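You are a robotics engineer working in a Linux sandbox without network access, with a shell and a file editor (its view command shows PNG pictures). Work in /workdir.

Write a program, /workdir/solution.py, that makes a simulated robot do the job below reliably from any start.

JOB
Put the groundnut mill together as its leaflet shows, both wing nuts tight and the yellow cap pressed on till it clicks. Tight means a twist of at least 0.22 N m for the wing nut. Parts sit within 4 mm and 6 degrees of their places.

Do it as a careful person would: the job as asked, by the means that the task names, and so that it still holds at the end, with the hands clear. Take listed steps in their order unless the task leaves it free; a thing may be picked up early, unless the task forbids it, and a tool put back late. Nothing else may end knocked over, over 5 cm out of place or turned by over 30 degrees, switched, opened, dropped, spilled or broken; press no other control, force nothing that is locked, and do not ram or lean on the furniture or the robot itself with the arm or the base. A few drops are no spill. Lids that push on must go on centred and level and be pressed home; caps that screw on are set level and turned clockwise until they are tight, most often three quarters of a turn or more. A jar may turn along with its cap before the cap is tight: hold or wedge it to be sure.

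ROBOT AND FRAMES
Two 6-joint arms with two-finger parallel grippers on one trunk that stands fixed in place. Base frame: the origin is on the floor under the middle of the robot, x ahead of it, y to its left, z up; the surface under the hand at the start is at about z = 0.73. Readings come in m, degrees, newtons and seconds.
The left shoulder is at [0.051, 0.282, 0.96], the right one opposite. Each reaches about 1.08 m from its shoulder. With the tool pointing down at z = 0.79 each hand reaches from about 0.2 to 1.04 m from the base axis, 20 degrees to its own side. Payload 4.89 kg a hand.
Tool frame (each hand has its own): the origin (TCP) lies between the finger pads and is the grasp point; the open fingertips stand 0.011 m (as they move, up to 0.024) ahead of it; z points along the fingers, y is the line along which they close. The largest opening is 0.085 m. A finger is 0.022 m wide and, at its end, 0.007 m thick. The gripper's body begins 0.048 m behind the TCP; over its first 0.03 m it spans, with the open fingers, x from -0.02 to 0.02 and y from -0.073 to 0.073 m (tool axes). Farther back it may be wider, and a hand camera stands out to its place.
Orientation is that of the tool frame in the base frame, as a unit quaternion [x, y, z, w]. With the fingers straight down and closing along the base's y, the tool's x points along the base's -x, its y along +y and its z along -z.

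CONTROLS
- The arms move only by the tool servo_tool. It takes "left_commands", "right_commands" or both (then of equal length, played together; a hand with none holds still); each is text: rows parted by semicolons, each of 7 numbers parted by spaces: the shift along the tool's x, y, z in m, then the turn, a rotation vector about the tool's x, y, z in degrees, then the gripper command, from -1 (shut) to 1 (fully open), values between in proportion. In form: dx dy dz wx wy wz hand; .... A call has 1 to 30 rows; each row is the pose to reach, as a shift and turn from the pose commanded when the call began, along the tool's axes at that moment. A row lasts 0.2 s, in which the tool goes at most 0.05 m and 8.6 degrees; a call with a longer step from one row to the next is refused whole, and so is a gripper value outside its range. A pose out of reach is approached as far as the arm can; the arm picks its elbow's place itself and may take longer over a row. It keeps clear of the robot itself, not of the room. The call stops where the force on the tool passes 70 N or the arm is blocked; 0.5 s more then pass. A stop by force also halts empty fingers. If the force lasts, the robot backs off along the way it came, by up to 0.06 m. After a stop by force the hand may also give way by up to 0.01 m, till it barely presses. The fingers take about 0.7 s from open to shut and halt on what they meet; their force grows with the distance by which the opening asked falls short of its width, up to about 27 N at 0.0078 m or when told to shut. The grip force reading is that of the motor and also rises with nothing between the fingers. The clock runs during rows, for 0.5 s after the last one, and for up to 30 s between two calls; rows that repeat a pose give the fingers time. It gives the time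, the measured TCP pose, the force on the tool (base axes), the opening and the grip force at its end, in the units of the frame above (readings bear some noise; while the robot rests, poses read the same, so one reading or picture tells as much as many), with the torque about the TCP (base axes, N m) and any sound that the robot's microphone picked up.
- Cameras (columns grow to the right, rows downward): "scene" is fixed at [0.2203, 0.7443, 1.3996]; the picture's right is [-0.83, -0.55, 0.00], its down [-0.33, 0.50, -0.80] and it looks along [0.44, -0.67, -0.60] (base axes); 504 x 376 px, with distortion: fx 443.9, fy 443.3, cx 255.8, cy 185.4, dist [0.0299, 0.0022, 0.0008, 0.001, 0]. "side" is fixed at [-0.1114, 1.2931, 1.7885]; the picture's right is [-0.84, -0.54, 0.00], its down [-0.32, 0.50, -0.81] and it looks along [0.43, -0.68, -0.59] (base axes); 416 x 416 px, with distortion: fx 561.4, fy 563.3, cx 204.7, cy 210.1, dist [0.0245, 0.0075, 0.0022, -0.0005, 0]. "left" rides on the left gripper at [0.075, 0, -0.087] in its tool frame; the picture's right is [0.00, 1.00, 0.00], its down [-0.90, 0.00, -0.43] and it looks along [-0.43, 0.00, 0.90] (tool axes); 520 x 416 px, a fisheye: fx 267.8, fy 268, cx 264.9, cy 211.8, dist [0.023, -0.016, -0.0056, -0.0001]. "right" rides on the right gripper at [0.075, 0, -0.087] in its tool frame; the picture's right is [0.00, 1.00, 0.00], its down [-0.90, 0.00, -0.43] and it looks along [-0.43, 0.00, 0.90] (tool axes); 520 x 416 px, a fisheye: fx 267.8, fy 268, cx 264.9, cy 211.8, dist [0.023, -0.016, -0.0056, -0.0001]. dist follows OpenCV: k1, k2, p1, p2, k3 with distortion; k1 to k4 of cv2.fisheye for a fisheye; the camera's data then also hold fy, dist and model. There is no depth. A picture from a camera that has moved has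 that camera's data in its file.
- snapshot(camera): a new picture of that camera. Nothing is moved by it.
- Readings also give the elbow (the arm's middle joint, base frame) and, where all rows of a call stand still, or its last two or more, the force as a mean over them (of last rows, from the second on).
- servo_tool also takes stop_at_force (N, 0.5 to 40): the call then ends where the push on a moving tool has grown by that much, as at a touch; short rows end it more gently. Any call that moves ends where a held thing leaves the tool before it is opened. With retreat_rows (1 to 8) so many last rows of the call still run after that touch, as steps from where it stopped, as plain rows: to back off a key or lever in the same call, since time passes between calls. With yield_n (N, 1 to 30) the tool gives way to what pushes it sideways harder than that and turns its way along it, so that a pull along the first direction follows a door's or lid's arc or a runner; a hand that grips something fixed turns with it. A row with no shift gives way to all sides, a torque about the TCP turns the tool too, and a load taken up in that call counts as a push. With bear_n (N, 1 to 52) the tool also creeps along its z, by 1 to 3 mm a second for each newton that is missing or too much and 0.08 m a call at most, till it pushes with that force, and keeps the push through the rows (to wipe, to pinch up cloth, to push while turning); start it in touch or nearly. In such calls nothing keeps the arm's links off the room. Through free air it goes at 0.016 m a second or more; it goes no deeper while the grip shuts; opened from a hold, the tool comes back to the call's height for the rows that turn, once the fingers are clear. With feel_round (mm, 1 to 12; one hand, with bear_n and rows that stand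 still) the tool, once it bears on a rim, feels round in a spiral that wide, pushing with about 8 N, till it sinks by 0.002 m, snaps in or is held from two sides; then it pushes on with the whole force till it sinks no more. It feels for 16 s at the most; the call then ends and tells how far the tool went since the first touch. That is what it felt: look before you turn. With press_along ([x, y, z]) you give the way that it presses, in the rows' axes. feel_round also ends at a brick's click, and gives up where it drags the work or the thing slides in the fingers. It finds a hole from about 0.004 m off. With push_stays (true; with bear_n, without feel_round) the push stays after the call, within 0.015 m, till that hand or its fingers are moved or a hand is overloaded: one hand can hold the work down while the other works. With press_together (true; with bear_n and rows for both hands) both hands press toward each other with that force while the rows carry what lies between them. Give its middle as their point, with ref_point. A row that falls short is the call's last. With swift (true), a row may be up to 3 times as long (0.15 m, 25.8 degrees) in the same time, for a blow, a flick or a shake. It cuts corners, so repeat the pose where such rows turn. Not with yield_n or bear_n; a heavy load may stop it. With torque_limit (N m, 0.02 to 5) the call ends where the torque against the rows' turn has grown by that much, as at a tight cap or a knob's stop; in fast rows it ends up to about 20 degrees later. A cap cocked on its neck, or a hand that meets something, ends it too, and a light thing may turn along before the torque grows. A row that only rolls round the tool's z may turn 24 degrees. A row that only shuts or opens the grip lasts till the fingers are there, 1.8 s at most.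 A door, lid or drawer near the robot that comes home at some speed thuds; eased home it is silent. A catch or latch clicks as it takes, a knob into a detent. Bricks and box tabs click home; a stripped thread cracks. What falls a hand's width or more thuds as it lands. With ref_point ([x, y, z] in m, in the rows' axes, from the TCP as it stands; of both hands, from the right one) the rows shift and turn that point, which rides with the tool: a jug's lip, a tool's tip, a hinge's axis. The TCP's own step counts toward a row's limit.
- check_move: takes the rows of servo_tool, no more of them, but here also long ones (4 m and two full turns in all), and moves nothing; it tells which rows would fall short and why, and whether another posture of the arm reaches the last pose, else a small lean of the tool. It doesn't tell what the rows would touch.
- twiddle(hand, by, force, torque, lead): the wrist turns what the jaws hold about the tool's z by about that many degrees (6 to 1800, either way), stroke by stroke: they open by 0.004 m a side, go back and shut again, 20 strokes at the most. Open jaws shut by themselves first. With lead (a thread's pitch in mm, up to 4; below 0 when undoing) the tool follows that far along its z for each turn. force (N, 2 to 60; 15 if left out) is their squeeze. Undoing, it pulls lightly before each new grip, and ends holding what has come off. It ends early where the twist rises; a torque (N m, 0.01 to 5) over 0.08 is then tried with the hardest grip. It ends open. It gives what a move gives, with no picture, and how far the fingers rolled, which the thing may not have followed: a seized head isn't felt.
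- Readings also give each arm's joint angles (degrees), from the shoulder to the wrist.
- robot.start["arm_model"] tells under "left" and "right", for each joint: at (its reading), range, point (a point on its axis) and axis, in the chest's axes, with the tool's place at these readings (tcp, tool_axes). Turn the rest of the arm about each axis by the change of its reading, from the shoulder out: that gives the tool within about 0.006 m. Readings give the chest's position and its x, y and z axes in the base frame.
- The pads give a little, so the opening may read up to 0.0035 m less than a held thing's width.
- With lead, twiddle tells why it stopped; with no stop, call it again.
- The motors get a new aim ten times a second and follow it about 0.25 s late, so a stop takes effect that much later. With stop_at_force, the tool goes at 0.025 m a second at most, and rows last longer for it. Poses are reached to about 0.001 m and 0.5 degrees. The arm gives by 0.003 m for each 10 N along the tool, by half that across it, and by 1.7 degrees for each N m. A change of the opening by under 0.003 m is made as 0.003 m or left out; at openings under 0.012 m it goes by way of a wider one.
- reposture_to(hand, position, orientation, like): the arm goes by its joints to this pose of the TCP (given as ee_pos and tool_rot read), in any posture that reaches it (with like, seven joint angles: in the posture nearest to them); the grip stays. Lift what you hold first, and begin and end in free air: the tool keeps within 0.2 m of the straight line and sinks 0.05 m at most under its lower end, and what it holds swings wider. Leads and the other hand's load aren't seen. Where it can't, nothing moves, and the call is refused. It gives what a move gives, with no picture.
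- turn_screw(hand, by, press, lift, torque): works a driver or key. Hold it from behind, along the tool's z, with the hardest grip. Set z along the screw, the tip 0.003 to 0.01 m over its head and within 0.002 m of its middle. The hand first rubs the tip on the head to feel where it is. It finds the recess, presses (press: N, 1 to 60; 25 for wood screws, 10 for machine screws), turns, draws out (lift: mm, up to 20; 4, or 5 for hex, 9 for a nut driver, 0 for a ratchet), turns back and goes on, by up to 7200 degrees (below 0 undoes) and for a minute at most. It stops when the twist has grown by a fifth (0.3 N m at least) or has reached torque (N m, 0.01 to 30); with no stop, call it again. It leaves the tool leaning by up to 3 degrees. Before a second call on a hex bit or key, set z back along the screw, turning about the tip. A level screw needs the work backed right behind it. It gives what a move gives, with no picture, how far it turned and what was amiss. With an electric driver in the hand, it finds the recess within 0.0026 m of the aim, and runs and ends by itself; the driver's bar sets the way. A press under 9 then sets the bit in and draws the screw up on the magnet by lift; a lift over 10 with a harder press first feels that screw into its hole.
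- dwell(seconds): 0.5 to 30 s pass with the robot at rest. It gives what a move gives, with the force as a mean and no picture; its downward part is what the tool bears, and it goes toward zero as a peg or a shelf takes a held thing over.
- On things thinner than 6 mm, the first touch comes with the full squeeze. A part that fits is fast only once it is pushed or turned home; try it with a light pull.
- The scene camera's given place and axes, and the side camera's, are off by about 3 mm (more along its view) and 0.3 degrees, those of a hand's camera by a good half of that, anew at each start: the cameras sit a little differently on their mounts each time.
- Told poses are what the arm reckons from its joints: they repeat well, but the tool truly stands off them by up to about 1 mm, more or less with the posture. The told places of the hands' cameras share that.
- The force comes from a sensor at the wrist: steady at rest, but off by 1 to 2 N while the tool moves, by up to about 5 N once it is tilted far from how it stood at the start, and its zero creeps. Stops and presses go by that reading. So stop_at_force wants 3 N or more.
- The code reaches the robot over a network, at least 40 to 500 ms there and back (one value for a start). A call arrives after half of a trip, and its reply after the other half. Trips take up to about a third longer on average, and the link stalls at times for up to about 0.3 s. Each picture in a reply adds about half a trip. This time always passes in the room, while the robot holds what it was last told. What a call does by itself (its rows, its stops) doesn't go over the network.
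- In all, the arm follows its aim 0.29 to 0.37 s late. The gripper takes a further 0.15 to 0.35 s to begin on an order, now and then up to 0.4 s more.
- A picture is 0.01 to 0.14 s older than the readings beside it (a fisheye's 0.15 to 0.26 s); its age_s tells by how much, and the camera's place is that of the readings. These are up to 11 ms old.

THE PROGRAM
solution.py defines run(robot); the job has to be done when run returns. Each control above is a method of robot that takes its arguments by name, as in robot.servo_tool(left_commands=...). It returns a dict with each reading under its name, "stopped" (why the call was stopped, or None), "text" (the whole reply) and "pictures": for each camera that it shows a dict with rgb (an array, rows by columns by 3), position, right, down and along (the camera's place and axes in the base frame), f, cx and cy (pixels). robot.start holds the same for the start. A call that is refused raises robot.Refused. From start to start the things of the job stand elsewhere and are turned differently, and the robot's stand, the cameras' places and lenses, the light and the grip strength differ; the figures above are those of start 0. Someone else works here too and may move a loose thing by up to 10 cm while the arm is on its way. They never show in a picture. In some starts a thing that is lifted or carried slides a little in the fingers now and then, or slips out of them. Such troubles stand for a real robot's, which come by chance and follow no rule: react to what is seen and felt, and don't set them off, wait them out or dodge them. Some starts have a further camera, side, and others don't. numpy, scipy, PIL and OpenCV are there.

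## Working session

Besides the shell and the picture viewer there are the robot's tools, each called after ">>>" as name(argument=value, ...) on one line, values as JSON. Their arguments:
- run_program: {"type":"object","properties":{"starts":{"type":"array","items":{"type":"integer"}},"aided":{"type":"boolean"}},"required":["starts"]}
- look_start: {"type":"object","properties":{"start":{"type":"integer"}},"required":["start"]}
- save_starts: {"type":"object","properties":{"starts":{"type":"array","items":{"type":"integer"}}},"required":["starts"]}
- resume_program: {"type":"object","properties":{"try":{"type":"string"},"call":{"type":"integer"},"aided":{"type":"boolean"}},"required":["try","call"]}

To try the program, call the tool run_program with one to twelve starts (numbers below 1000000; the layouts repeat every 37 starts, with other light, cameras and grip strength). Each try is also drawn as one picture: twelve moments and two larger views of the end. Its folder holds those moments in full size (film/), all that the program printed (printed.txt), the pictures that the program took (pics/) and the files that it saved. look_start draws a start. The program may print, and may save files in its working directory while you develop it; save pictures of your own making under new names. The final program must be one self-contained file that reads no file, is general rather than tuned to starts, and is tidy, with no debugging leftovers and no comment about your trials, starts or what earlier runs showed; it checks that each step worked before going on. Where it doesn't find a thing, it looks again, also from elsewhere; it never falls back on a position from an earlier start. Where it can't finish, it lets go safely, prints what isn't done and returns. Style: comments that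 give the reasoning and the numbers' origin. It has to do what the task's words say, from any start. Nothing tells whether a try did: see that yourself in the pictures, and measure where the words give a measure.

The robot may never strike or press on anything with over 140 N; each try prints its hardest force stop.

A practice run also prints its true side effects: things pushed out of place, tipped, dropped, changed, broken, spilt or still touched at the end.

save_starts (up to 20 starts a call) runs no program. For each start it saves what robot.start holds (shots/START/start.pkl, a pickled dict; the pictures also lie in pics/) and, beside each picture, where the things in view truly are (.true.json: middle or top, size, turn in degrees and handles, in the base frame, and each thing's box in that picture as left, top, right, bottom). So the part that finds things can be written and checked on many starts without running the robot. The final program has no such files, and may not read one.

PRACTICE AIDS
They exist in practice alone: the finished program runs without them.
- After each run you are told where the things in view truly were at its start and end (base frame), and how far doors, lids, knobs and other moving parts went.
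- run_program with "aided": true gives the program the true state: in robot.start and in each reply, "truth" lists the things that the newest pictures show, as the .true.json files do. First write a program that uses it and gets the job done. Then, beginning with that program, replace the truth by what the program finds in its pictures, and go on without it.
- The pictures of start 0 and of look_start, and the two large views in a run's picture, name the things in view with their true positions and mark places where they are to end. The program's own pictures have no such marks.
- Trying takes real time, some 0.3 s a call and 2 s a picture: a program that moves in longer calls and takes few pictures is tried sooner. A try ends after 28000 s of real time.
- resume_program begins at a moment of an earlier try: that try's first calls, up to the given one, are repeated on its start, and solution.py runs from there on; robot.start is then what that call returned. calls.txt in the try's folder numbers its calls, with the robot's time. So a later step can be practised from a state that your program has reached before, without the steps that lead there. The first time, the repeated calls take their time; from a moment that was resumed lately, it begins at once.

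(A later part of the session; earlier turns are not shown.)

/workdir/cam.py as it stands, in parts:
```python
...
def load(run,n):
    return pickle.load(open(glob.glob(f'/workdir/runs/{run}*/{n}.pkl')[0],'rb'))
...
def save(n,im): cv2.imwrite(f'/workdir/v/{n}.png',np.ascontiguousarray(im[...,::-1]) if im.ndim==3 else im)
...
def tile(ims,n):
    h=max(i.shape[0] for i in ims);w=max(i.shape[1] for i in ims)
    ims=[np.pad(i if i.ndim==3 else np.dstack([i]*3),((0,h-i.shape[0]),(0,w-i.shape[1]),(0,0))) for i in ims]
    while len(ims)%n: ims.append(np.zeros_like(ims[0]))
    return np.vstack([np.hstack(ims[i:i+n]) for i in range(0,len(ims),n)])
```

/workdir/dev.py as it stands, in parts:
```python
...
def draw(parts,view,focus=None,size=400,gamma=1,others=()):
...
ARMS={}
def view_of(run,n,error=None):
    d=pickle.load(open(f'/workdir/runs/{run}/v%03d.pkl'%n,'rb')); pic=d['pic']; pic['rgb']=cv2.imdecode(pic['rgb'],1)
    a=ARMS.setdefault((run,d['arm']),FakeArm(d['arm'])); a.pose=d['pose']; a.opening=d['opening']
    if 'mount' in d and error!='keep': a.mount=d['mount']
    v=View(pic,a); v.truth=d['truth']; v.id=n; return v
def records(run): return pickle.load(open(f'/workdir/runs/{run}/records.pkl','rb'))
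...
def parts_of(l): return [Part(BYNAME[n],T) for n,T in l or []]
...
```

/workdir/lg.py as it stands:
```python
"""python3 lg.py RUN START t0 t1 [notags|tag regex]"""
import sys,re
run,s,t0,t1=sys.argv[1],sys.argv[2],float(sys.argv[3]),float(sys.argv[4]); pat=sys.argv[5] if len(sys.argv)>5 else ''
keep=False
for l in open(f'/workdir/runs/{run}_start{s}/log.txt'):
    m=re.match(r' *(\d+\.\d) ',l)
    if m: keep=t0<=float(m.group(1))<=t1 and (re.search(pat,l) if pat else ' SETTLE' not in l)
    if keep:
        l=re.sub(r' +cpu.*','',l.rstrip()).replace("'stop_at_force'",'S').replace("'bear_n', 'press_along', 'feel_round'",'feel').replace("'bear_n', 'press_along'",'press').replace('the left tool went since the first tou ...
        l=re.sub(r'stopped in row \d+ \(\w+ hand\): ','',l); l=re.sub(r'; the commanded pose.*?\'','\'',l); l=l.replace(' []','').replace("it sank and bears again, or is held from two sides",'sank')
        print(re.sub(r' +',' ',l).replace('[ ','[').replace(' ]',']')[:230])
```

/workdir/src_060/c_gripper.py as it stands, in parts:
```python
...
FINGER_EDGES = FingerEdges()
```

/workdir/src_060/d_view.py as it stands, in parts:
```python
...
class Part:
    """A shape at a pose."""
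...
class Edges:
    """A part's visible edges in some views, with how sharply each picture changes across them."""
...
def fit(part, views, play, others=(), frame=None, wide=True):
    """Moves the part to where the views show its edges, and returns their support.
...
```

>>> run_program(starts=[457,459,461,462,463,465,466,488], aided=true)

```text
start 457: the program ran to its end; ended at 1477 s after 635 calls; force stops 0; side effects: none; picture: runs/060_start457/film.png
truly, at the start (base frame, m): mill base middle [0.835, 0.137, 0.823], turned 9.0 degrees; paste pan middle [0.815, 0.291, 0.747], turned -83.0 degrees; spindle bush middle [0.637, 0.026, 0.748], turned -110.0 degrees; mill spindle middle [0.755, -0.015, 0.843], turned -91.0 degrees; grinding burr middle [0.553, 0.353, 0.737], turned 9.0 degrees; feed worm middle [0.823, 0.389, 0.75], turned -57.0 degrees; post spacer middle [0.717, -0.105, 0.762], turned 118.0 degrees; post spacer middle [0.714, -0.169, 0.762], turned 147.0 degrees; post spacer middle [0.773, -0.089, 0.762], turned 38.0 degrees; post spacer middle [0.915, -0.124, 0.762], turned 127.0 degrees; grinding plate middle [0.628, 0.157, 0.736], turned -86.0 degrees; mill hopper middle [0.671, 0.361, 0.76], turned -67.0 degrees; mill bridge middle [0.55, 0.125, 0.736], turned -90.0 degrees; mill crank middle [0.536, -0.109, 0.759], turned 47.0 degrees; wing nut middle [0.854, 0.03, 0.739], turned -173.0 degrees; wing nut middle [0.642, -0.043, 0.739], turned 106.0 degrees
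truly, at the end (base frame, m): mill base middle [0.835, 0.137, 0.823], turned 9.0 degrees; paste pan middle [0.834, 0.138, 0.761], turned -89.0 degrees; spindle bush middle [0.835, 0.137, 0.767], turned -100.0 degrees; mill spindle middle [0.835, 0.138, 0.852], turned -112.0 degrees; grinding burr middle [0.835, 0.137, 0.799], turned 13.0 degrees; feed worm middle [0.835, 0.137, 0.826], turned -52.0 degrees; post spacer middle [0.768, 0.127, 0.776], turned 139.0 degrees; post spacer middle [0.902, 0.148, 0.776], turned -178.0 degrees; post spacer middle [0.768, 0.127, 0.853], turned 47.0 degrees; post spacer middle [0.902, 0.148, 0.853], turned 75.0 degrees; grinding plate middle [0.835, 0.138, 0.814], turned -171.0 degrees; mill hopper middle [0.835, 0.138, 0.841], turned -87.0 degrees; mill bridge middle [0.836, 0.137, 0.891], turned 9.0 degrees; mill crank middle [0.879, 0.143, 0.952], turned 8.0 degrees; wing nut middle [0.902, 0.148, 0.906], turned 174.0 degrees; wing nut middle [0.768, 0.127, 0.906], turned 84.0 degrees
Trying again: the bridge is not where it was.
The mill is together.

start 459: the program ran to its end; ended at 1561 s after 665 calls; force stops 0; side effects: none; picture: runs/060_start459/film.png
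truly, at the start (base frame, m): mill base middle [0.765, 0.125, 0.823], turned -90.0 degrees; paste pan middle [0.807, 0.292, 0.747], turned 2.0 degrees; spindle bush middle [0.566, 0.35, 0.748], turned 30.0 degrees; mill spindle middle [0.806, -0.087, 0.843], turned -90.0 degrees; grinding burr middle [0.517, 0.429, 0.737], turned -72.0 degrees; feed worm middle [0.502, 0.242, 0.75], turned -63.0 degrees; post spacer middle [0.711, 0.007, 0.739], turned -120.0 degrees; post spacer middle [0.543, 0.062, 0.762], turned 86.0 degrees; post spacer middle [0.622, 0.112, 0.774], turned 120.0 degrees; post spacer middle [0.713, -0.067, 0.762], turned 111.0 degrees; grinding plate middle [0.647, 0.124, 0.736], turned -87.0 degrees; mill hopper middle [0.659, 0.291, 0.76], turned -82.0 degrees; mill bridge middle [0.528, 0.115, 0.736], turned -95.0 degrees; mill crank middle [0.499, -0.048, 0.759], turned -97.0 degrees; wing nut middle [0.899, 0.07, 0.739], turned 82.0 degrees; wing nut middle [0.673, -0.005, 0.739], turned 145.0 degrees
truly, at the end (base frame, m): mill base middle [0.765, 0.125, 0.823], turned -90.0 degrees; paste pan middle [0.765, 0.124, 0.761], turned -14.0 degrees; spindle bush middle [0.765, 0.125, 0.767], turned 22.0 degrees; mill spindle middle [0.765, 0.125, 0.852], turned -90.0 degrees; grinding burr middle [0.765, 0.125, 0.799], turned -88.0 degrees; feed worm middle [0.765, 0.125, 0.826], turned -88.0 degrees; post spacer middle [0.765, 0.193, 0.853], turned -36.0 degrees; post spacer middle [0.765, 0.193, 0.776], turned 102.0 degrees; post spacer middle [0.765, 0.058, 0.776], turned 118.0 degrees; post spacer middle [0.764, 0.058, 0.853], turned 125.0 degrees; grinding plate middle [0.765, 0.125, 0.814], turned -90.0 degrees; mill hopper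 middle [0.764, 0.125, 0.841], turned -98.0 degrees; mill bridge middle [0.765, 0.125, 0.891], turned -90.0 degrees; mill crank middle [0.765, 0.082, 0.952], turned -90.0 degrees; wing nut middle [0.765, 0.193, 0.906], turned 58.0 degrees; wing nut middle [0.765, 0.057, 0.906], turned 119.0 degrees
Trying again: the worm is not where it was.
The mill is together.

start 461: the program ran to its end; ended at 1407 s after 570 calls; force stops 0; side effects: none; picture: runs/060_start461/film.png
truly, at the start (base frame, m): mill base middle [0.765, 0.225, 0.823], turned -90.0 degrees; paste pan middle [0.861, 0.453, 0.747], turned -112.0 degrees; spindle bush middle [0.891, 0.29, 0.748], turned 180.0 degrees; mill spindle middle [0.764, 0.021, 0.843], turned -98.0 degrees; grinding burr middle [0.552, 0.481, 0.737], turned 33.0 degrees; feed worm middle [0.637, 0.465, 0.75], turned -43.0 degrees; post spacer middle [0.638, 0.247, 0.774], turned 14.0 degrees; post spacer middle [0.594, 0.146, 0.762], turned -165.0 degrees; post spacer middle [0.551, 0.002, 0.762], turned 102.0 degrees; post spacer middle [0.885, 0.202, 0.762], turned -130.0 degrees; grinding plate middle [0.647, 0.222, 0.736], turned -96.0 degrees; mill hopper middle [0.727, 0.397, 0.76], turned -1.0 degrees; mill bridge middle [0.523, 0.128, 0.736], turned -70.0 degrees; mill crank middle [0.612, 0.059, 0.759], turned -71.0 degrees; wing nut middle [0.861, 0.153, 0.739], turned 31.0 degrees; wing nut middle [0.501, -0.012, 0.739], turned 129.0 degrees
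truly, at the end (base frame, m): mill base middle [0.765, 0.225, 0.823], turned -90.0 degrees; paste pan middle [0.764, 0.225, 0.761], turned -128.0 degrees; spindle bush middle [0.765, 0.225, 0.767], turned 180.0 degrees; mill spindle middle [0.765, 0.224, 0.852], turned -89.0 degrees; grinding burr middle [0.765, 0.225, 0.799], turned 31.0 degrees; feed worm middle [0.765, 0.224, 0.826], turned -89.0 degrees; post spacer middle [0.764, 0.157, 0.776], turned 17.0 degrees; post spacer middle [0.766, 0.293, 0.776], turned -150.0 degrees; post spacer middle [0.765, 0.293, 0.853], turned 132.0 degrees; post spacer middle [0.765, 0.157, 0.853], turned -146.0 degrees; grinding plate middle [0.765, 0.225, 0.814], turned -90.0 degrees; mill hopper middle [0.765, 0.225, 0.841], turned -17.0 degrees; mill bridge middle [0.765, 0.224, 0.891], turned -90.0 degrees; mill crank middle [0.765, 0.181, 0.952], turned -89.0 degrees; wing nut middle [0.765, 0.293, 0.906], turned 15.0 degrees; wing nut middle [0.765, 0.157, 0.906], turned 122.0 degrees
The mill is together.

start 462: the program ran to its end; ended at 1564 s after 663 calls; force stops 0; side effects: none; picture: runs/060_start462/film.png
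truly, at the start (base frame, m): mill base middle [0.715, 0.175, 0.823], turned -90.0 degrees; paste pan middle [0.792, 0.383, 0.747], turned -46.0 degrees; spindle bush middle [0.673, 0.335, 0.748], turned 76.0 degrees; mill spindle middle [0.718, -0.039, 0.843], turned -99.0 degrees; grinding burr middle [0.604, 0.315, 0.737], turned -103.0 degrees; feed worm middle [0.532, 0.263, 0.75], turned -111.0 degrees; post spacer middle [0.514, -0.005, 0.762], turned -145.0 degrees; post spacer middle [0.755, 0.03, 0.762], turned -49.0 degrees; post spacer middle [0.475, 0.008, 0.739], turned -84.0 degrees; post spacer middle [0.628, 0.14, 0.762], turned 59.0 degrees; grinding plate middle [0.539, 0.132, 0.736], turned 84.0 degrees; mill hopper middle [0.627, 0.442, 0.76], turned -180.0 degrees; mill bridge middle [0.463, 0.153, 0.736], turned -91.0 degrees; mill crank middle [0.571, -0.04, 0.759], turned -96.0 degrees; wing nut middle [0.806, 0.267, 0.739], turned -66.0 degrees; wing nut middle [0.837, 0.162, 0.739], turned -114.0 degrees
truly, at the end (base frame, m): mill base middle [0.715, 0.175, 0.823], turned -90.0 degrees; paste pan middle [0.714, 0.175, 0.761], turned -81.0 degrees; spindle bush middle [0.715, 0.175, 0.767], turned 65.0 degrees; mill spindle middle [0.715, 0.174, 0.852], turned -90.0 degrees; grinding burr middle [0.715, 0.175, 0.799], turned -91.0 degrees; feed worm middle [0.715, 0.174, 0.826], turned -91.0 degrees; post spacer middle [0.715, 0.243, 0.776], turned -108.0 degrees; post spacer middle [0.714, 0.107, 0.853], turned -49.0 degrees; post spacer middle [0.715, 0.107, 0.776], turned 20.0 degrees; post spacer middle [0.714, 0.244, 0.853], turned 88.0 degrees; grinding plate middle [0.715, 0.175, 0.814], turned 90.0 degrees; mill hopper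 middle [0.715, 0.175, 0.841], turned 154.0 degrees; mill bridge middle [0.715, 0.175, 0.891], turned -90.0 degrees; mill crank middle [0.715, 0.131, 0.952], turned -90.0 degrees; wing nut middle [0.714, 0.243, 0.906], turned -90.0 degrees; wing nut middle [0.715, 0.107, 0.906], turned -147.0 degrees
Trying again: the pan is not where it was.
The mill is together.

start 463: the program ran to its end; ended at 1492 s after 653 calls; force stops 0; side effects: none; picture: runs/060_start463/film.png
truly, at the start (base frame, m): mill base middle [0.758, 0.133, 0.823], turned -97.0 degrees; paste pan middle [0.825, 0.319, 0.747], turned -12.0 degrees; spindle bush middle [0.877, 0.053, 0.748], turned -151.0 degrees; mill spindle middle [0.806, -0.144, 0.843], turned -86.0 degrees; grinding burr middle [0.554, 0.326, 0.737], turned -9.0 degrees; feed worm middle [0.813, -0.016, 0.75], turned -35.0 degrees; post spacer middle [0.518, 0.027, 0.762], turned -74.0 degrees; post spacer middle [0.902, -0.188, 0.762], turned 151.0 degrees; post spacer middle [0.725, -0.158, 0.762], turned 90.0 degrees; post spacer middle [0.653, -0.216, 0.762], turned 27.0 degrees; grinding plate middle [0.625, 0.082, 0.736], turned -94.0 degrees; mill hopper middle [0.656, 0.302, 0.76], turned -79.0 degrees; mill bridge middle [0.533, 0.137, 0.736], turned 86.0 degrees; mill crank middle [0.663, -0.076, 0.759], turned -67.0 degrees; wing nut middle [0.551, -0.058, 0.739], turned 5.0 degrees; wing nut middle [0.571, -0.113, 0.739], turned 171.0 degrees
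truly, at the end (base frame, m): mill base middle [0.758, 0.133, 0.823], turned -98.0 degrees; paste pan middle [0.758, 0.134, 0.761], turned -19.0 degrees; spindle bush middle [0.758, 0.133, 0.767], turned -144.0 degrees; mill spindle middle [0.758, 0.133, 0.852], turned -96.0 degrees; grinding burr middle [0.758, 0.133, 0.799], turned -39.0 degrees; feed worm middle [0.758, 0.133, 0.826], turned -38.0 degrees; post spacer middle [0.749, 0.066, 0.776], turned -67.0 degrees; post spacer middle [0.767, 0.201, 0.853], turned 174.0 degrees; post spacer middle [0.767, 0.201, 0.776], turned 110.0 degrees; post spacer middle [0.749, 0.066, 0.853], turned 68.0 degrees; grinding plate middle [0.758, 0.133, 0.814], turned -98.0 degrees; mill hopper middle [0.758, 0.134, 0.841], turned -87.0 degrees; mill bridge middle [0.758, 0.134, 0.891], turned 82.0 degrees; mill crank middle [0.753, 0.09, 0.952], turned -96.0 degrees; wing nut middle [0.767, 0.201, 0.906], turned 6.0 degrees; wing nut middle [0.749, 0.066, 0.906], turned 163.0 degrees
Trying again: the spacer slipped out of the fingers.
The mill is together.

start 465: the program ran to its end; ended at 1625 s after 619 calls; force stops 0; side effects: none; picture: runs/060_start465/film.png
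truly, at the start (base frame, m): mill base middle [0.804, 0.101, 0.823], turned -94.0 degrees; paste pan middle [1.004, 0.301, 0.747], turned -93.0 degrees; spindle bush middle [0.959, 0.131, 0.748], turned 75.0 degrees; mill spindle middle [0.861, -0.115, 0.843], turned -76.0 degrees; grinding burr middle [0.611, 0.321, 0.737], turned -156.0 degrees; feed worm middle [0.88, 0.366, 0.75], turned 1.0 degrees; post spacer middle [0.914, 0.216, 0.762], turned -148.0 degrees; post spacer middle [0.846, -0.212, 0.762], turned 32.0 degrees; post spacer middle [0.946, 0.023, 0.762], turned -101.0 degrees; post spacer middle [0.674, -0.003, 0.762], turned 114.0 degrees; grinding plate middle [0.679, 0.089, 0.736], turned -90.0 degrees; mill hopper middle [0.766, 0.27, 0.76], turned -73.0 degrees; mill bridge middle [0.609, 0.062, 0.736], turned -90.0 degrees; mill crank middle [0.668, -0.167, 0.759], turned -109.0 degrees; wing nut middle [0.626, 0.222, 0.739], turned -27.0 degrees; wing nut middle [0.659, -0.056, 0.739], turned 39.0 degrees
truly, at the end (base frame, m): mill base middle [0.803, 0.101, 0.823], turned -94.0 degrees; paste pan middle [0.804, 0.101, 0.761], turned -127.0 degrees; spindle bush middle [0.803, 0.101, 0.767], turned -158.0 degrees; mill spindle middle [0.803, 0.1, 0.852], turned -34.0 degrees; grinding burr middle [0.804, 0.1, 0.799], turned 148.0 degrees; feed worm middle [0.803, 0.1, 0.826], turned -33.0 degrees; post spacer middle [0.809, 0.168, 0.776], turned -166.0 degrees; post spacer middle [0.798, 0.033, 0.853], turned 43.0 degrees; post spacer middle [0.808, 0.168, 0.853], turned -120.0 degrees; post spacer middle [0.798, 0.033, 0.776], turned 140.0 degrees; grinding plate middle [0.804, 0.1, 0.814], turned -94.0 degrees; mill hopper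 middle [0.803, 0.101, 0.841], turned -76.0 degrees; mill bridge middle [0.804, 0.101, 0.891], turned -95.0 degrees; mill crank middle [0.801, 0.057, 0.952], turned -94.0 degrees; wing nut middle [0.809, 0.169, 0.906], turned -67.0 degrees; wing nut middle [0.798, 0.033, 0.906], turned 22.0 degrees
The mill is together.

start 466: the program ran to its end; ended at 1556 s after 663 calls; force stops 0; side effects: none; picture: runs/060_start466/film.png
truly, at the start (base frame, m): mill base middle [0.758, 0.067, 0.823], turned 89.0 degrees; paste pan middle [0.776, 0.351, 0.747], turned 93.0 degrees; spindle bush middle [0.84, 0.243, 0.748], turned 70.0 degrees; mill spindle middle [0.801, -0.119, 0.843], turned -94.0 degrees; grinding burr middle [0.529, 0.332, 0.737], turned -8.0 degrees; feed worm middle [0.586, 0.166, 0.75], turned -14.0 degrees; post spacer middle [0.725, -0.133, 0.762], turned -83.0 degrees; post spacer middle [0.506, -0.048, 0.762], turned 6.0 degrees; post spacer middle [0.604, -0.213, 0.762], turned 148.0 degrees; post spacer middle [0.721, -0.211, 0.762], turned -80.0 degrees; grinding plate middle [0.602, 0.044, 0.736], turned -79.0 degrees; mill hopper middle [0.65, 0.303, 0.76], turned 107.0 degrees; mill bridge middle [0.474, 0.201, 0.736], turned 84.0 degrees; mill crank middle [0.588, -0.119, 0.759], turned -96.0 degrees; wing nut middle [0.53, -0.146, 0.739], turned -100.0 degrees; wing nut middle [0.85, 0.025, 0.739], turned 118.0 degrees
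truly, at the end (base frame, m): mill base middle [0.757, 0.067, 0.823], turned 89.0 degrees; paste pan middle [0.758, 0.067, 0.761], turned 78.0 degrees; spindle bush middle [0.758, 0.068, 0.767], turned 62.0 degrees; mill spindle middle [0.758, 0.068, 0.852], turned -93.0 degrees; grinding burr middle [0.758, 0.068, 0.799], turned -38.0 degrees; feed worm middle [0.758, 0.067, 0.826], turned -33.0 degrees; post spacer middle [0.756, -0.001, 0.853], turned -69.0 degrees; post spacer middle [0.759, 0.136, 0.776], turned 19.0 degrees; post spacer middle [0.756, -0.001, 0.776], turned 141.0 degrees; post spacer middle [0.759, 0.135, 0.853], turned -51.0 degrees; grinding plate middle [0.757, 0.068, 0.814], turned -91.0 degrees; mill hopper middle [0.757, 0.068, 0.841], turned 93.0 degrees; mill bridge middle [0.758, 0.067, 0.891], turned 89.0 degrees; mill crank middle [0.756, 0.025, 0.952], turned -93.0 degrees; wing nut middle [0.756, -0.001, 0.906], turned -102.0 degrees; wing nut middle [0.758, 0.135, 0.906], turned 71.0 degrees
Trying again: the plate is not where it was.
Trying again: the crank slipped out of the fingers.
The mill is together.

start 488: the program ran to its end; ended at 1728 s after 793 calls; force stops 0; side effects: none; picture: runs/060_start488/film.png
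truly, at the start (base frame, m): mill base middle [0.865, 0.075, 0.823], turned -90.0 degrees; paste pan middle [0.896, 0.291, 0.747], turned 37.0 degrees; spindle bush middle [0.962, 0.157, 0.748], turned -124.0 degrees; mill spindle middle [0.914, -0.145, 0.843], turned -89.0 degrees; grinding burr middle [0.643, 0.217, 0.737], turned 135.0 degrees; feed worm middle [0.729, 0.218, 0.75], turned -123.0 degrees; post spacer middle [0.705, 0.118, 0.762], turned 113.0 degrees; post spacer middle [0.968, 0.013, 0.762], turned 144.0 degrees; post spacer middle [0.924, -0.038, 0.762], turned 9.0 degrees; post spacer middle [0.726, 0.069, 0.774], turned -127.0 degrees; grinding plate middle [0.749, 0.072, 0.736], turned -89.0 degrees; mill hopper middle [0.749, 0.325, 0.76], turned 84.0 degrees; mill bridge middle [0.647, 0.066, 0.736], turned -98.0 degrees; mill crank middle [0.687, -0.093, 0.759], turned -99.0 degrees; wing nut middle [0.997, 0.089, 0.739], turned -8.0 degrees; wing nut middle [0.813, -0.124, 0.739], turned 141.0 degrees
truly, at the end (base frame, m): mill base middle [0.865, 0.075, 0.823], turned -90.0 degrees; paste pan middle [0.865, 0.075, 0.761], turned 22.0 degrees; spindle bush middle [0.865, 0.075, 0.767], turned -124.0 degrees; mill spindle middle [0.865, 0.076, 0.852], turned -94.0 degrees; grinding burr middle [0.865, 0.076, 0.798], turned 146.0 degrees; feed worm middle [0.865, 0.076, 0.826], turned -155.0 degrees; post spacer middle [0.865, 0.007, 0.841], turned 97.0 degrees; post spacer middle [0.968, 0.013, 0.762], turned 144.0 degrees; post spacer middle [0.865, 0.143, 0.776], turned -50.0 degrees; post spacer middle [0.865, 0.007, 0.776], turned -122.0 degrees; grinding plate middle [0.865, 0.075, 0.874], turned -90.0 degrees; mill hopper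 middle [0.749, 0.325, 0.76], turned 84.0 degrees; mill bridge middle [0.647, 0.066, 0.736], turned -98.0 degrees; mill crank middle [0.687, -0.093, 0.759], turned -99.0 degrees; wing nut middle [0.809, 0.229, 0.739], turned -27.0 degrees; wing nut middle [0.813, -0.124, 0.739], turned 141.0 degrees
Trying again: the spacer is not in its seat.
Trying again: the left arm fell short.
Trying again: the base is not where it was.
Trying again: the base is not where it was.
Trying again: the base is not where it was.
Trying again: the base is not where it was.
Trying again: the base is not where it was.
Trying again: the base is not where it was.
Trying again: the base is not where it was.
Not done, because the base is not where it was. Still to mount: plate, hopper, spacer, spacer, bridge, wing nut, wing nut, crank, cap
```

```bash
cd /workdir; grep -l "leant on" runs/060*/log.txt; grep -n "STEP\|RETRY" runs/060_start488/log.txt | cut -c1-120 | head -24; python3 lg.py 060 488 0 2000 "SEATED|LOWERED|PLAN|RETRY" | sed -n '/PLAN spacer/,$p' | cut -c1-200 | head -60
```

```text
1:   0.0 STEP 0 survey 0 bush
53:  87.0 STEP 54 advance 0 bush
87: 180.4 STEP 82 advance 1 pan
112: 226.0 STEP 102 advance 2 spindle
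129: 261.9 STEP 116 advance 2 spindle
163: 328.5 STEP 143 advance 3 burr
192: 381.4 STEP 165 advance 4 worm
226: 450.9 STEP 192 advance 5 spacer
254: 500.6 RETRY  why the spacer is not in its seat  cpu 53
255: 500.6 STEP 213 recover 5 spacer
305: 583.1 STEP 265 advance 5 spacer
339: 666.6 STEP 291 advance 6 spacer
364: 722.6 STEP 311 advance 7 plate
397: 773.8 STEP 336 advance 7 plate
407: 802.6 RETRY  why the left arm fell short  cpu 86
408: 802.6 STEP 345 recover 7 plate
467: 934.7 RETRY  why the base is not where it was  cpu 109
468: 934.7 STEP 409 recover 7 plate
528:1066.9 RETRY  why the base is not where it was  cpu 133
529:1066.9 STEP 474 recover 7 plate
587:1193.6 RETRY  why the base is not where it was  cpu 154
588:1193.6 STEP 537 recover 7 plate
646:1323.9 RETRY  why the base is not where it was  cpu 179
647:1323.9 STEP 600 recover 7 plate
 450.9 PLAN spacer [0.7246 0.0701 0.7739] left cost 1.0/2.6 tilt 15->15 roll 50->51 rise 0.055 goal [0.8655 0.0077 0.744]
 479.6 LOWERED foot 0.1659 through 0.0718
 488.1 LOWERED foot 0.0684 through 0.0718
 500.6 SEATED spacer [0.8641 0.0078 0.7746] sup 0.19 moved [-1.6 0.4 -1.3] rot [0. 0. 0.] ERR [-0.9 0.8 -1.4] tilt 0/0.0 colour 0.3698 [56, 57]
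 500.6 SEATED spacer [0.8645 0.0111 0.784] sup 0.21 moved [-1.3 3.7 8.1] rot [-5.7 0.1 -0.1] ERR [-0.5 4.1 8.] tilt 0/5.7 colour 0.3667 [56, 57]
 500.6 RETRY why the spacer is not in its seat
 583.1 PLAN spacer [0.7045 0.1164 0.7619] right cost 1.1/2.7 tilt 15->15 roll -16->-5 rise 0.055 goal [0.8621 0.0077 0.744]
 616.3 PLAN spacer [0.7045 0.1164 0.7619] right cost 1.1/2.6 tilt 15->15 roll 31->26 rise 0.055 goal [0.8644 0.0082 0.744]
 652.3 LOWERED foot 0.0783 through 0.0718
 653.7 LOWERED foot 0.0783 through 0.167
 666.6 SEATED spacer [0.8637 0.0079 0.7744] sup 0.28 moved [-0.2 0.1 -1.5] rot [0. 0. 0.] ERR [-1.3 0.9 -1.6] tilt 0/0.0 colour 0.2756 [86, 87]
 666.6 SEATED spacer [0.8641 0.0072 0.8411] sup 0.36 moved [0.1 -0.6 65.2] rot [-0.7 0.8 0.] ERR [-0.9 0.2 0.1] tilt 0/1.1 colour 0.6096 [86, 87]
 666.6 PLAN spacer [0.9239 -0.0376 0.7619] right cost 2.0/4.4 tilt 30->30 roll 46->-28 rise 0.009 goal [0.8642 0.1438 0.744]
 709.2 LOWERED foot 0.0231 through 0.026
 722.6 SEATED spacer [0.8659 0.1449 0.7735] sup 0.47 moved [1.7 0.8 -2.4] rot [0. 0. 0.] ERR [0.9 1.9 -2.5] tilt 0/0.0 colour 0.4212 [90, 91]
 722.6 PLAN plate [0.747 0.0735 0.7356] right cost 2.8/7.2 tilt 30->30 roll 52->54 rise 0.047 goal [0.8641 0.0761 0.808]
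 756.2 LOWERED foot 0.1805 through 0.128
 760.7 LOWERED foot 0.1379 through 0.128
 762.1 LOWERED foot 0.1378 through 0.187
 773.8 SEATED plate [0.8636 0.0754 0.8136] sup 0.08 moved [0. -0.4 -0.3] rot [0. 0. -3.1] ERR [-1.4 0.4 -60.4] yaw -3.1 tilt 5/0.0 colour 0.6001 [96, 97]
 773.8 SEATED plate [0.8639 0.076 0.872] sup 0.40 moved [0.3 0.2 58.2] rot [-4.9 -3.1 0.1] ERR [-1.1 1. -2.] yaw 0.0 tilt 5/5.8 colour 0.8744 [96, 97]
 802.6 RETRY why the left arm fell short
 934.7 RETRY why the base is not where it was
1066.9 RETRY why the base is not where it was
1193.6 RETRY why the base is not where it was
1323.9 RETRY why the base is not where it was
1454.5 RETRY why the base is not where it was
1588.6 RETRY why the base is not where it was
1719.7 RETRY why the base is not where it was
```

```bash
cd /workdir; cat > t_m.py <<'EOF'
from dev import *
run='060_start488'; ims=[]
for ids in ([56,57],[86,87]):
    r=[r for r in records(run) if r['tag']=='seated' and r['views']==ids][0]
    V=[view_of(run,n) for n in r['views']]; mill=parts_of(r['mill']); b=parts_of([r['part']])[0]
    ims+=[draw([b,mill[0]],v,size=600,others=mill[:6]) for v in V]
save('a',tile(ims,2))
EOF
python3 t_m.py; cat src/e_find.py | sed -n 1,140p
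```

```text
# ---------------------------------------------------------------------------------- finding parts

CELL = 0.003
AREA = grid((0.38, -0.40, TABLE), (1.13, 0.66, TABLE), CELL)[:, :, 0]  # all that the two hands can reach of the table
LEVELS = np.arange(0.004, 0.085, 0.007)
BOARD = 0.012  # the top of the plate, the bridge and the spindle's holder, on which a part may stand


def colour_volume(views):
    """For each level and cell over the table, the share of the views that show each colour there."""
    total = np.zeros((len(LEVELS), *AREA.shape[:2], len(COLOURS) + 1), np.float32)
    for view in views:
        for level, z in zip(total, LEVELS):
            level += view.colours_at(AREA + z * UP)
    return total[..., :-1] / np.maximum(total[..., -1:], 2)


def rested(kind, turned, floor=TABLE):
    """The pose with the given turn at which a kind rests on a floor, its middle over the origin."""
    T = turned @ shift(*-(kind.low + kind.high) / 2)
    return shift(z=floor - apply(T, kind.rim_points)[:, 2].min()) @ T


@functools.cache
def templates(kind, rest):
    """For each turn of one way to rest: the pose, and per level +weights inside the shape, -weights round it."""
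    standing = abs(kind.rests[rest][2, 2]) > 0.99
    span = kind.period * (kind.period > 60) if standing else 360
    out = []
    for yaw in np.arange(0, max(span, 1), 10 if length(kind.high - kind.low) > 0.1 else 20):
        pose = rested(kind, turn(UP, yaw) @ kind.rests[rest], TABLE + BOARD * (kind is SPINDLE and standing))
        shape = Part(kind if rest else kind.coloured, pose)
        half = CELL * np.ceil(abs(apply(pose, kind.rim_points)[:, :2]).max(0) / CELL + 4.5) + 1e-6
        plan = grid(np.r_[-half, TABLE], np.r_[half, TABLE], CELL)[:, :, 0]
        inside = {k: ndimage.binary_fill_holes(shape.distance(plan + z * UP) < 0.0012) for k, z in enumerate(LEVELS)}
        inside = {k: s for k, s in inside.items() if s.any()}
        rings = {k: ndimage.binary_dilation(s, iterations=3) & ~ndimage.binary_dilation(s) for k, s in inside.items()}
        sizes = [sum(map(np.sum, masks.values())) for masks in (inside, rings)]
        out.append((pose, {k: inside[k] / sizes[0] - rings[k] / sizes[1] for k in inside}))
    return out


def candidates(kind, rest, volume, count):
    """The places at which the kind's colour fills its shape best and lacks most round it."""
    volumes = [np.ascontiguousarray(volume[..., k]) for k, colour in enumerate(COLOURS) if colour.startswith(kind.colour)]
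    poses, weights = zip(*templates(kind, rest))
    merits = np.array([np.max([sum(cv2.filter2D(v[k], -1, w) for k, w in levels.items()) for v in volumes], axis=0) for levels in weights])
    merit = merits.max(0)
    peaks = np.argwhere((merit == ndimage.maximum_filter(merit, 11)) & (merit > 0.12))
    peaks = sorted(map(tuple, peaks), key=lambda cell: -merit[cell])[:count]
    return [(merit[cell], Part(kind, shift(*AREA[cell][:2]) @ poses[merits[:, cell[0], cell[1]].argmax()])) for cell in peaks]


def best_views(part, views, count):
    """The nearest views that show the part's middle."""
    seen = [v for v in views if sample(v.unscreened, v.project(part.middle[None, None]))[0, 0] > 0.5]
    return sorted(seen, key=lambda v: length(v.eye - part.middle))[:count]


def rest_frame(part):
    """Level axes at the part's middle, x along its axis if it lies."""
    return shift(*part.middle) @ turn(UP, heading(part.pose[:3, 2]))


def end_for_end(part):
    return part.pose @ shift(z=part.kind.height) @ DOWN


def is_standing(part):
    return abs(part.pose[2, 2]) > 0.97


def rest_play(part, size):
    """How a resting part may be off: a standing one stays plumb, a lying one may lean on something."""
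    degrees = 1200 * size * min(2, 0.1 / length(part.kind.high - part.kind.low))
    if is_standing(part):
        return size, size, 0, 0, 0, degrees * (part.kind.period > 0)
    return size, size, size, 0, degrees, degrees


def colour_share(part, views, others=()):
    """The share of the part's body that has its colour in the views, where no other part explains that colour."""
    body = part.kind.skin
    if part.pose[2, 2] > 0.97:
        body = body[part.kind.coloured.distance(body) < 0.001]
    body = apply(part.pose, body[::1 + len(body) // 200])
    match = seen = 0
    for view in views:
        colours = view.colours_at(body[None])[0]
        behind = view.eye + (body - view.eye) * ((view.eye[2] - TABLE) / (view.eye[2] - body[:, 2]))[:, None]
        own = np.ones(len(body), bool)
        for other in others:
            if other.kind.colour == part.kind.colour:
                own &= ~other.hides(behind, view.eye)
        match, seen = match + colours[own, COLOURS.index(part.kind.colour)].sum(), seen + colours[:, -1].sum()
    return match / (seen + 1)


def is_shown(part, views, support, colour=0.2, others=()):
    """Whether a part is really there. Chance can match up to 0.4 of its edges; the more show beyond that, the less colour it takes.

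    The spindle's shaft mirrors the table, so that only its shoulders show clear edges.
    """
    support /= 0.6 if part.kind is SPINDLE else 1
    return support > SEEN and colour_share(part, views, others) >= colour * min(1, (0.7 - support) / 0.3)


def neighbours(part, others, within=0.25):
    return [p for p in others if p is not part and length((p.middle - part.middle)[:2]) < within]


def fit_resting(part, views, others):
    """Fits a part to far views; where there may be a board under it, it is also tried on that."""
    def fitted(z):
        """The wide search can stray onto a shadow's edge, so the pose that the colour gives is also just refined."""
        tries = [(Part(part.kind, shift(z=z) @ part.pose), wide) for wide in (True, False)]
        return max(((fit(p, views, rest_play(part, 0.003), others, rest_frame(p), wide), p) for p, wide in tries), key=lambda f: f[0])

    def has_board(tried, within):
        return part.kind is SPACER and is_standing(part) or any(other.distance(np.r_[tried.middle[:2], TABLE + BOARD / 2]) < within for other in others)

    support, best = fitted(0)
    if part.kind is not SPINDLE and has_board(part, 0.008):
        high_support, high = fitted(BOARD)
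        if high_support > support and has_board(high, 0.001):
            support, best = high_support, high
    part.pose = best.pose
    return support


def find_holder(spindle, views):
    """The support for a holder under a standing spindle, and that holder."""
    tries = [Part(HOLDER, shift(*spindle.pose[:2, 3], TABLE) @ turn(UP, yaw)) for yaw in range(0, 90, 15)]
    return best_fit(tries, best_views(tries[0], views, 4), (0.0007, 0.0007, 0, 0, 0, 4), [spindle])


def look_alikes(part):
    """The poses that far views cannot tell from a toppled part's: end for end, leaning otherwise, or slid along a shaft."""
```

View /workdir/v/a.png

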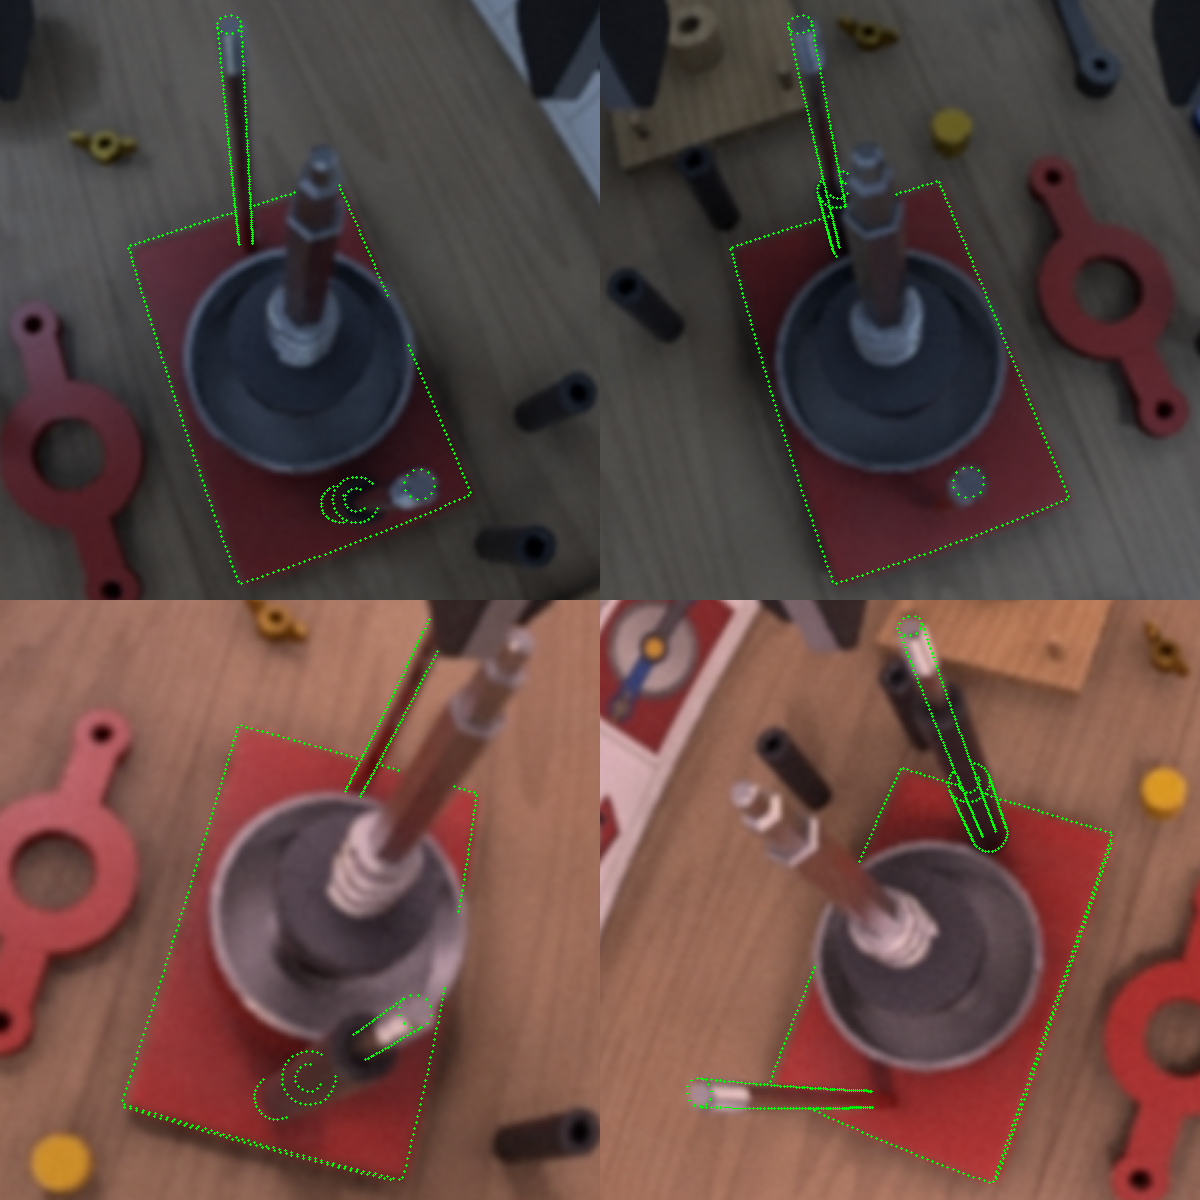

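```bash
cd /workdir; cat > t_dk.py <<'EOF'
from dev import *
import os
rows=[]
for run in sorted(os.listdir('runs')):
    if run[:3] not in('050','051','052','057','060') or not os.path.exists(f'runs/{run}/records.pkl'): continue
    R=records(run); arm={}
    for n in (1,21):
        pass
    sv=[r for r in R if r['tag']=='survey'][0]['views']
    lv={}
    for n in (sv[0],sv[-1]):
        v=view_of(run,n); v.colours; pic=pickle.load(open(f'runs/{run}/v%03d.pkl'%n,'rb'))['pic']; raw=cv2.imdecode(pic['rgb'],1).astype(np.float32)
        noise=np.median(abs(raw-cv2.blur(raw,(3,3)))[150:300,150:350])
        lv[v.arm.name]=v.arm.wood.mean(),noise
    S={'left':[],'right':[]}
    cache={}
    for r in R:
        if r['tag'] in('refit','load','mill') and r['views']:
            n=r['views'][0]
            a=pickle.load(open(f'runs/{run}/v%03d.pkl'%n,'rb'))['arm']; S[a].append(r['support'])
    for a in S:
        if len(S[a])>5: rows.append((round(lv[a][0]),round(float(lv[a][1]),2),run,a,len(S[a]),round(np.median(S[a]),2),round(np.percentile(S[a],5),2)))
    ARMS.clear()
for r in sorted(rows)[::2]: print(*r)
EOF
python3 t_dk.py
```

```text
74 0.89 060_start488 left 43 0.19 0.14
99 1.56 051_start438 left 79 0.47 0.36
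103 1.67 060_start466 left 50 0.39 0.24
107 1.0 051_start436 right 59 0.42 0.31
107 1.22 057_start448 right 6 0.42 0.39
110 1.11 051_start443 right 27 0.39 0.22
112 1.78 052_start451 left 6 0.43 0.28
113 1.0 051_start442 left 76 0.45 0.38
113 2.0 057_start480 left 73 0.49 0.36
114 1.33 052_start455 right 10 0.38 0.32
117 1.22 052_start454 right 59 0.47 0.35
118 1.56 050_start431 right 12 0.48 0.4
119 1.0 060_start488 right 27 0.36 0.25
119 1.11 050_start431 left 71 0.46 0.37
119 1.11 052_start455 left 79 0.45 0.3
120 0.89 052_start444 left 73 0.36 0.24
121 1.67 050_start434 left 77 0.55 0.4
123 1.33 057_start450 right 51 0.41 0.11
124 1.44 051_start441 right 7 0.4 0.36
125 1.22 051_start440 left 75 0.5 0.4
126 1.11 050_start432 right 15 0.47 0.39
126 1.56 057_start450 left 36 0.37 0.22
127 1.11 051_start436 left 24 0.43 0.31
128 1.56 051_start439 right 55 0.49 0.34
131 0.89 050_start427 right 13 0.47 0.32
133 1.22 051_start437 left 78 0.48 0.37
133 1.67 051_start441 left 76 0.45 0.32
133 2.0 057_start445 left 77 0.53 0.44
137 1.22 050_start433 left 74 0.48 0.33
140 1.56 050_start435 left 75 0.41 0.27
151 0.89 052_start464 right 25 0.42 0.32
153 1.56 050_start433 right 18 0.46 0.38
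156 2.0 060_start459 left 80 0.55 0.41
163 1.78 060_start457 left 80 0.48 0.34
```

```bash
cd /workdir; cat > t_dk.py <<'EOF'
from dev import *
import os
rows=[]
for run in sorted(os.listdir('runs')):
    if run[:3] not in('050','051','052','057','060') or not os.path.exists(f'runs/{run}/records.pkl'): continue
    R=records(run); sv=[r for r in R if r['tag']=='survey'][0]['views']; VV=[view_of(run,n) for n in sv]
    lv={}
    for a in('left','right'):
        V=[v for v in VV if v.arm.name==a]; mount=pickle.load(open(f'runs/{run}/v%03d.pkl'%(sv[-1]+1),'rb'))
        levels=[]
        for v in V[::3]: v.colours; levels.append(v.arm.wood.mean())
        view=copy.copy(V[0]); view.rgb, view.hand = np.median([v.rgb for v in V], axis=0), Part(FINGER_EDGES, view.hand.pose)
        f=Part(FINGER_EDGES,view.hand.pose); fit(f,[view],(0.002,0.002,0.002,0,0,0),frame=view.pose)
        e=Edges(f,[view]); st=np.mean(e.profiles.max(1))
        g=[]
        for v in V[::3]:
            gx,gy=np.gradient(v.rgb,axis=(0,1)); g.append(np.percentile(np.sqrt((gx**2+gy**2).sum(-1)/3)[v.unscreened>0],95))
        lv[a]=round(np.mean(levels)),round(float(np.std(levels))),round(float(st),1),round(float(np.mean(g)),1)
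    S={'left':[],'right':[]}
    for r in R:
        if r['tag']=='retry': 
            if run=='060_start488' and r['t']>700 or run=='057_start450' and r['t']>1000: break
        if r['tag'] in('refit','load','mill') and r['views']:
            a=pickle.load(open(f'runs/{run}/v%03d.pkl'%r['views'][0],'rb'))['arm']; S[a].append(r['support'])
    for a in S:
        if len(S[a])>10: rows.append((*lv[a],round(np.median(S[a]),2),round(np.percentile(S[a],5),2),run,a,len(S[a])))
    ARMS.clear()
for r in sorted(rows,key=lambda r:r[2])[:12]+sorted(rows,key=lambda r:r[2])[12::6]: print(*r)
A=np.array([r[:6] for r in rows],float); print(np.corrcoef(A.T)[4].round(2))
EOF
python3 t_dk.py
```

```text
73 5 12.4 13.8 0.28 0.19 060_start488 left 22
111 6 15.5 15.9 0.36 0.25 060_start488 right 27
119 6 16.5 19.8 0.38 0.3 057_start450 left 32
105 1 16.7 19.7 0.42 0.31 051_start436 right 59
92 10 17.3 18.1 0.34 0.25 052_start449 left 99
106 6 17.6 20.0 0.39 0.32 050_start421 right 36
103 8 18.0 21.2 0.39 0.22 051_start443 right 27
116 4 18.1 21.1 0.36 0.24 052_start444 left 73
105 5 18.1 23.8 0.39 0.24 060_start466 left 50
123 6 18.2 22.2 0.43 0.31 051_start436 left 24
131 7 18.6 21.6 0.47 0.32 050_start427 right 13
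128 3 19.4 23.2 0.42 0.29 057_start447 left 77
117 8 19.8 23.0 0.42 0.34 050_start421 left 59
116 9 20.4 22.2 0.43 0.34 057_start451 left 63
133 9 21.9 23.3 0.41 0.27 050_start435 left 75
133 12 22.6 25.8 0.48 0.37 051_start437 left 78
145 6 23.8 23.0 0.46 0.38 050_start433 right 18
125 9 25.1 24.7 0.5 0.43 050_start427 left 21
159 14 26.2 25.4 0.52 0.36 050_start423 right 18
146 7 27.3 26.5 0.48 0.33 050_start433 left 74
[0.6  0.2  0.89 0.8  1.   0.84]
```

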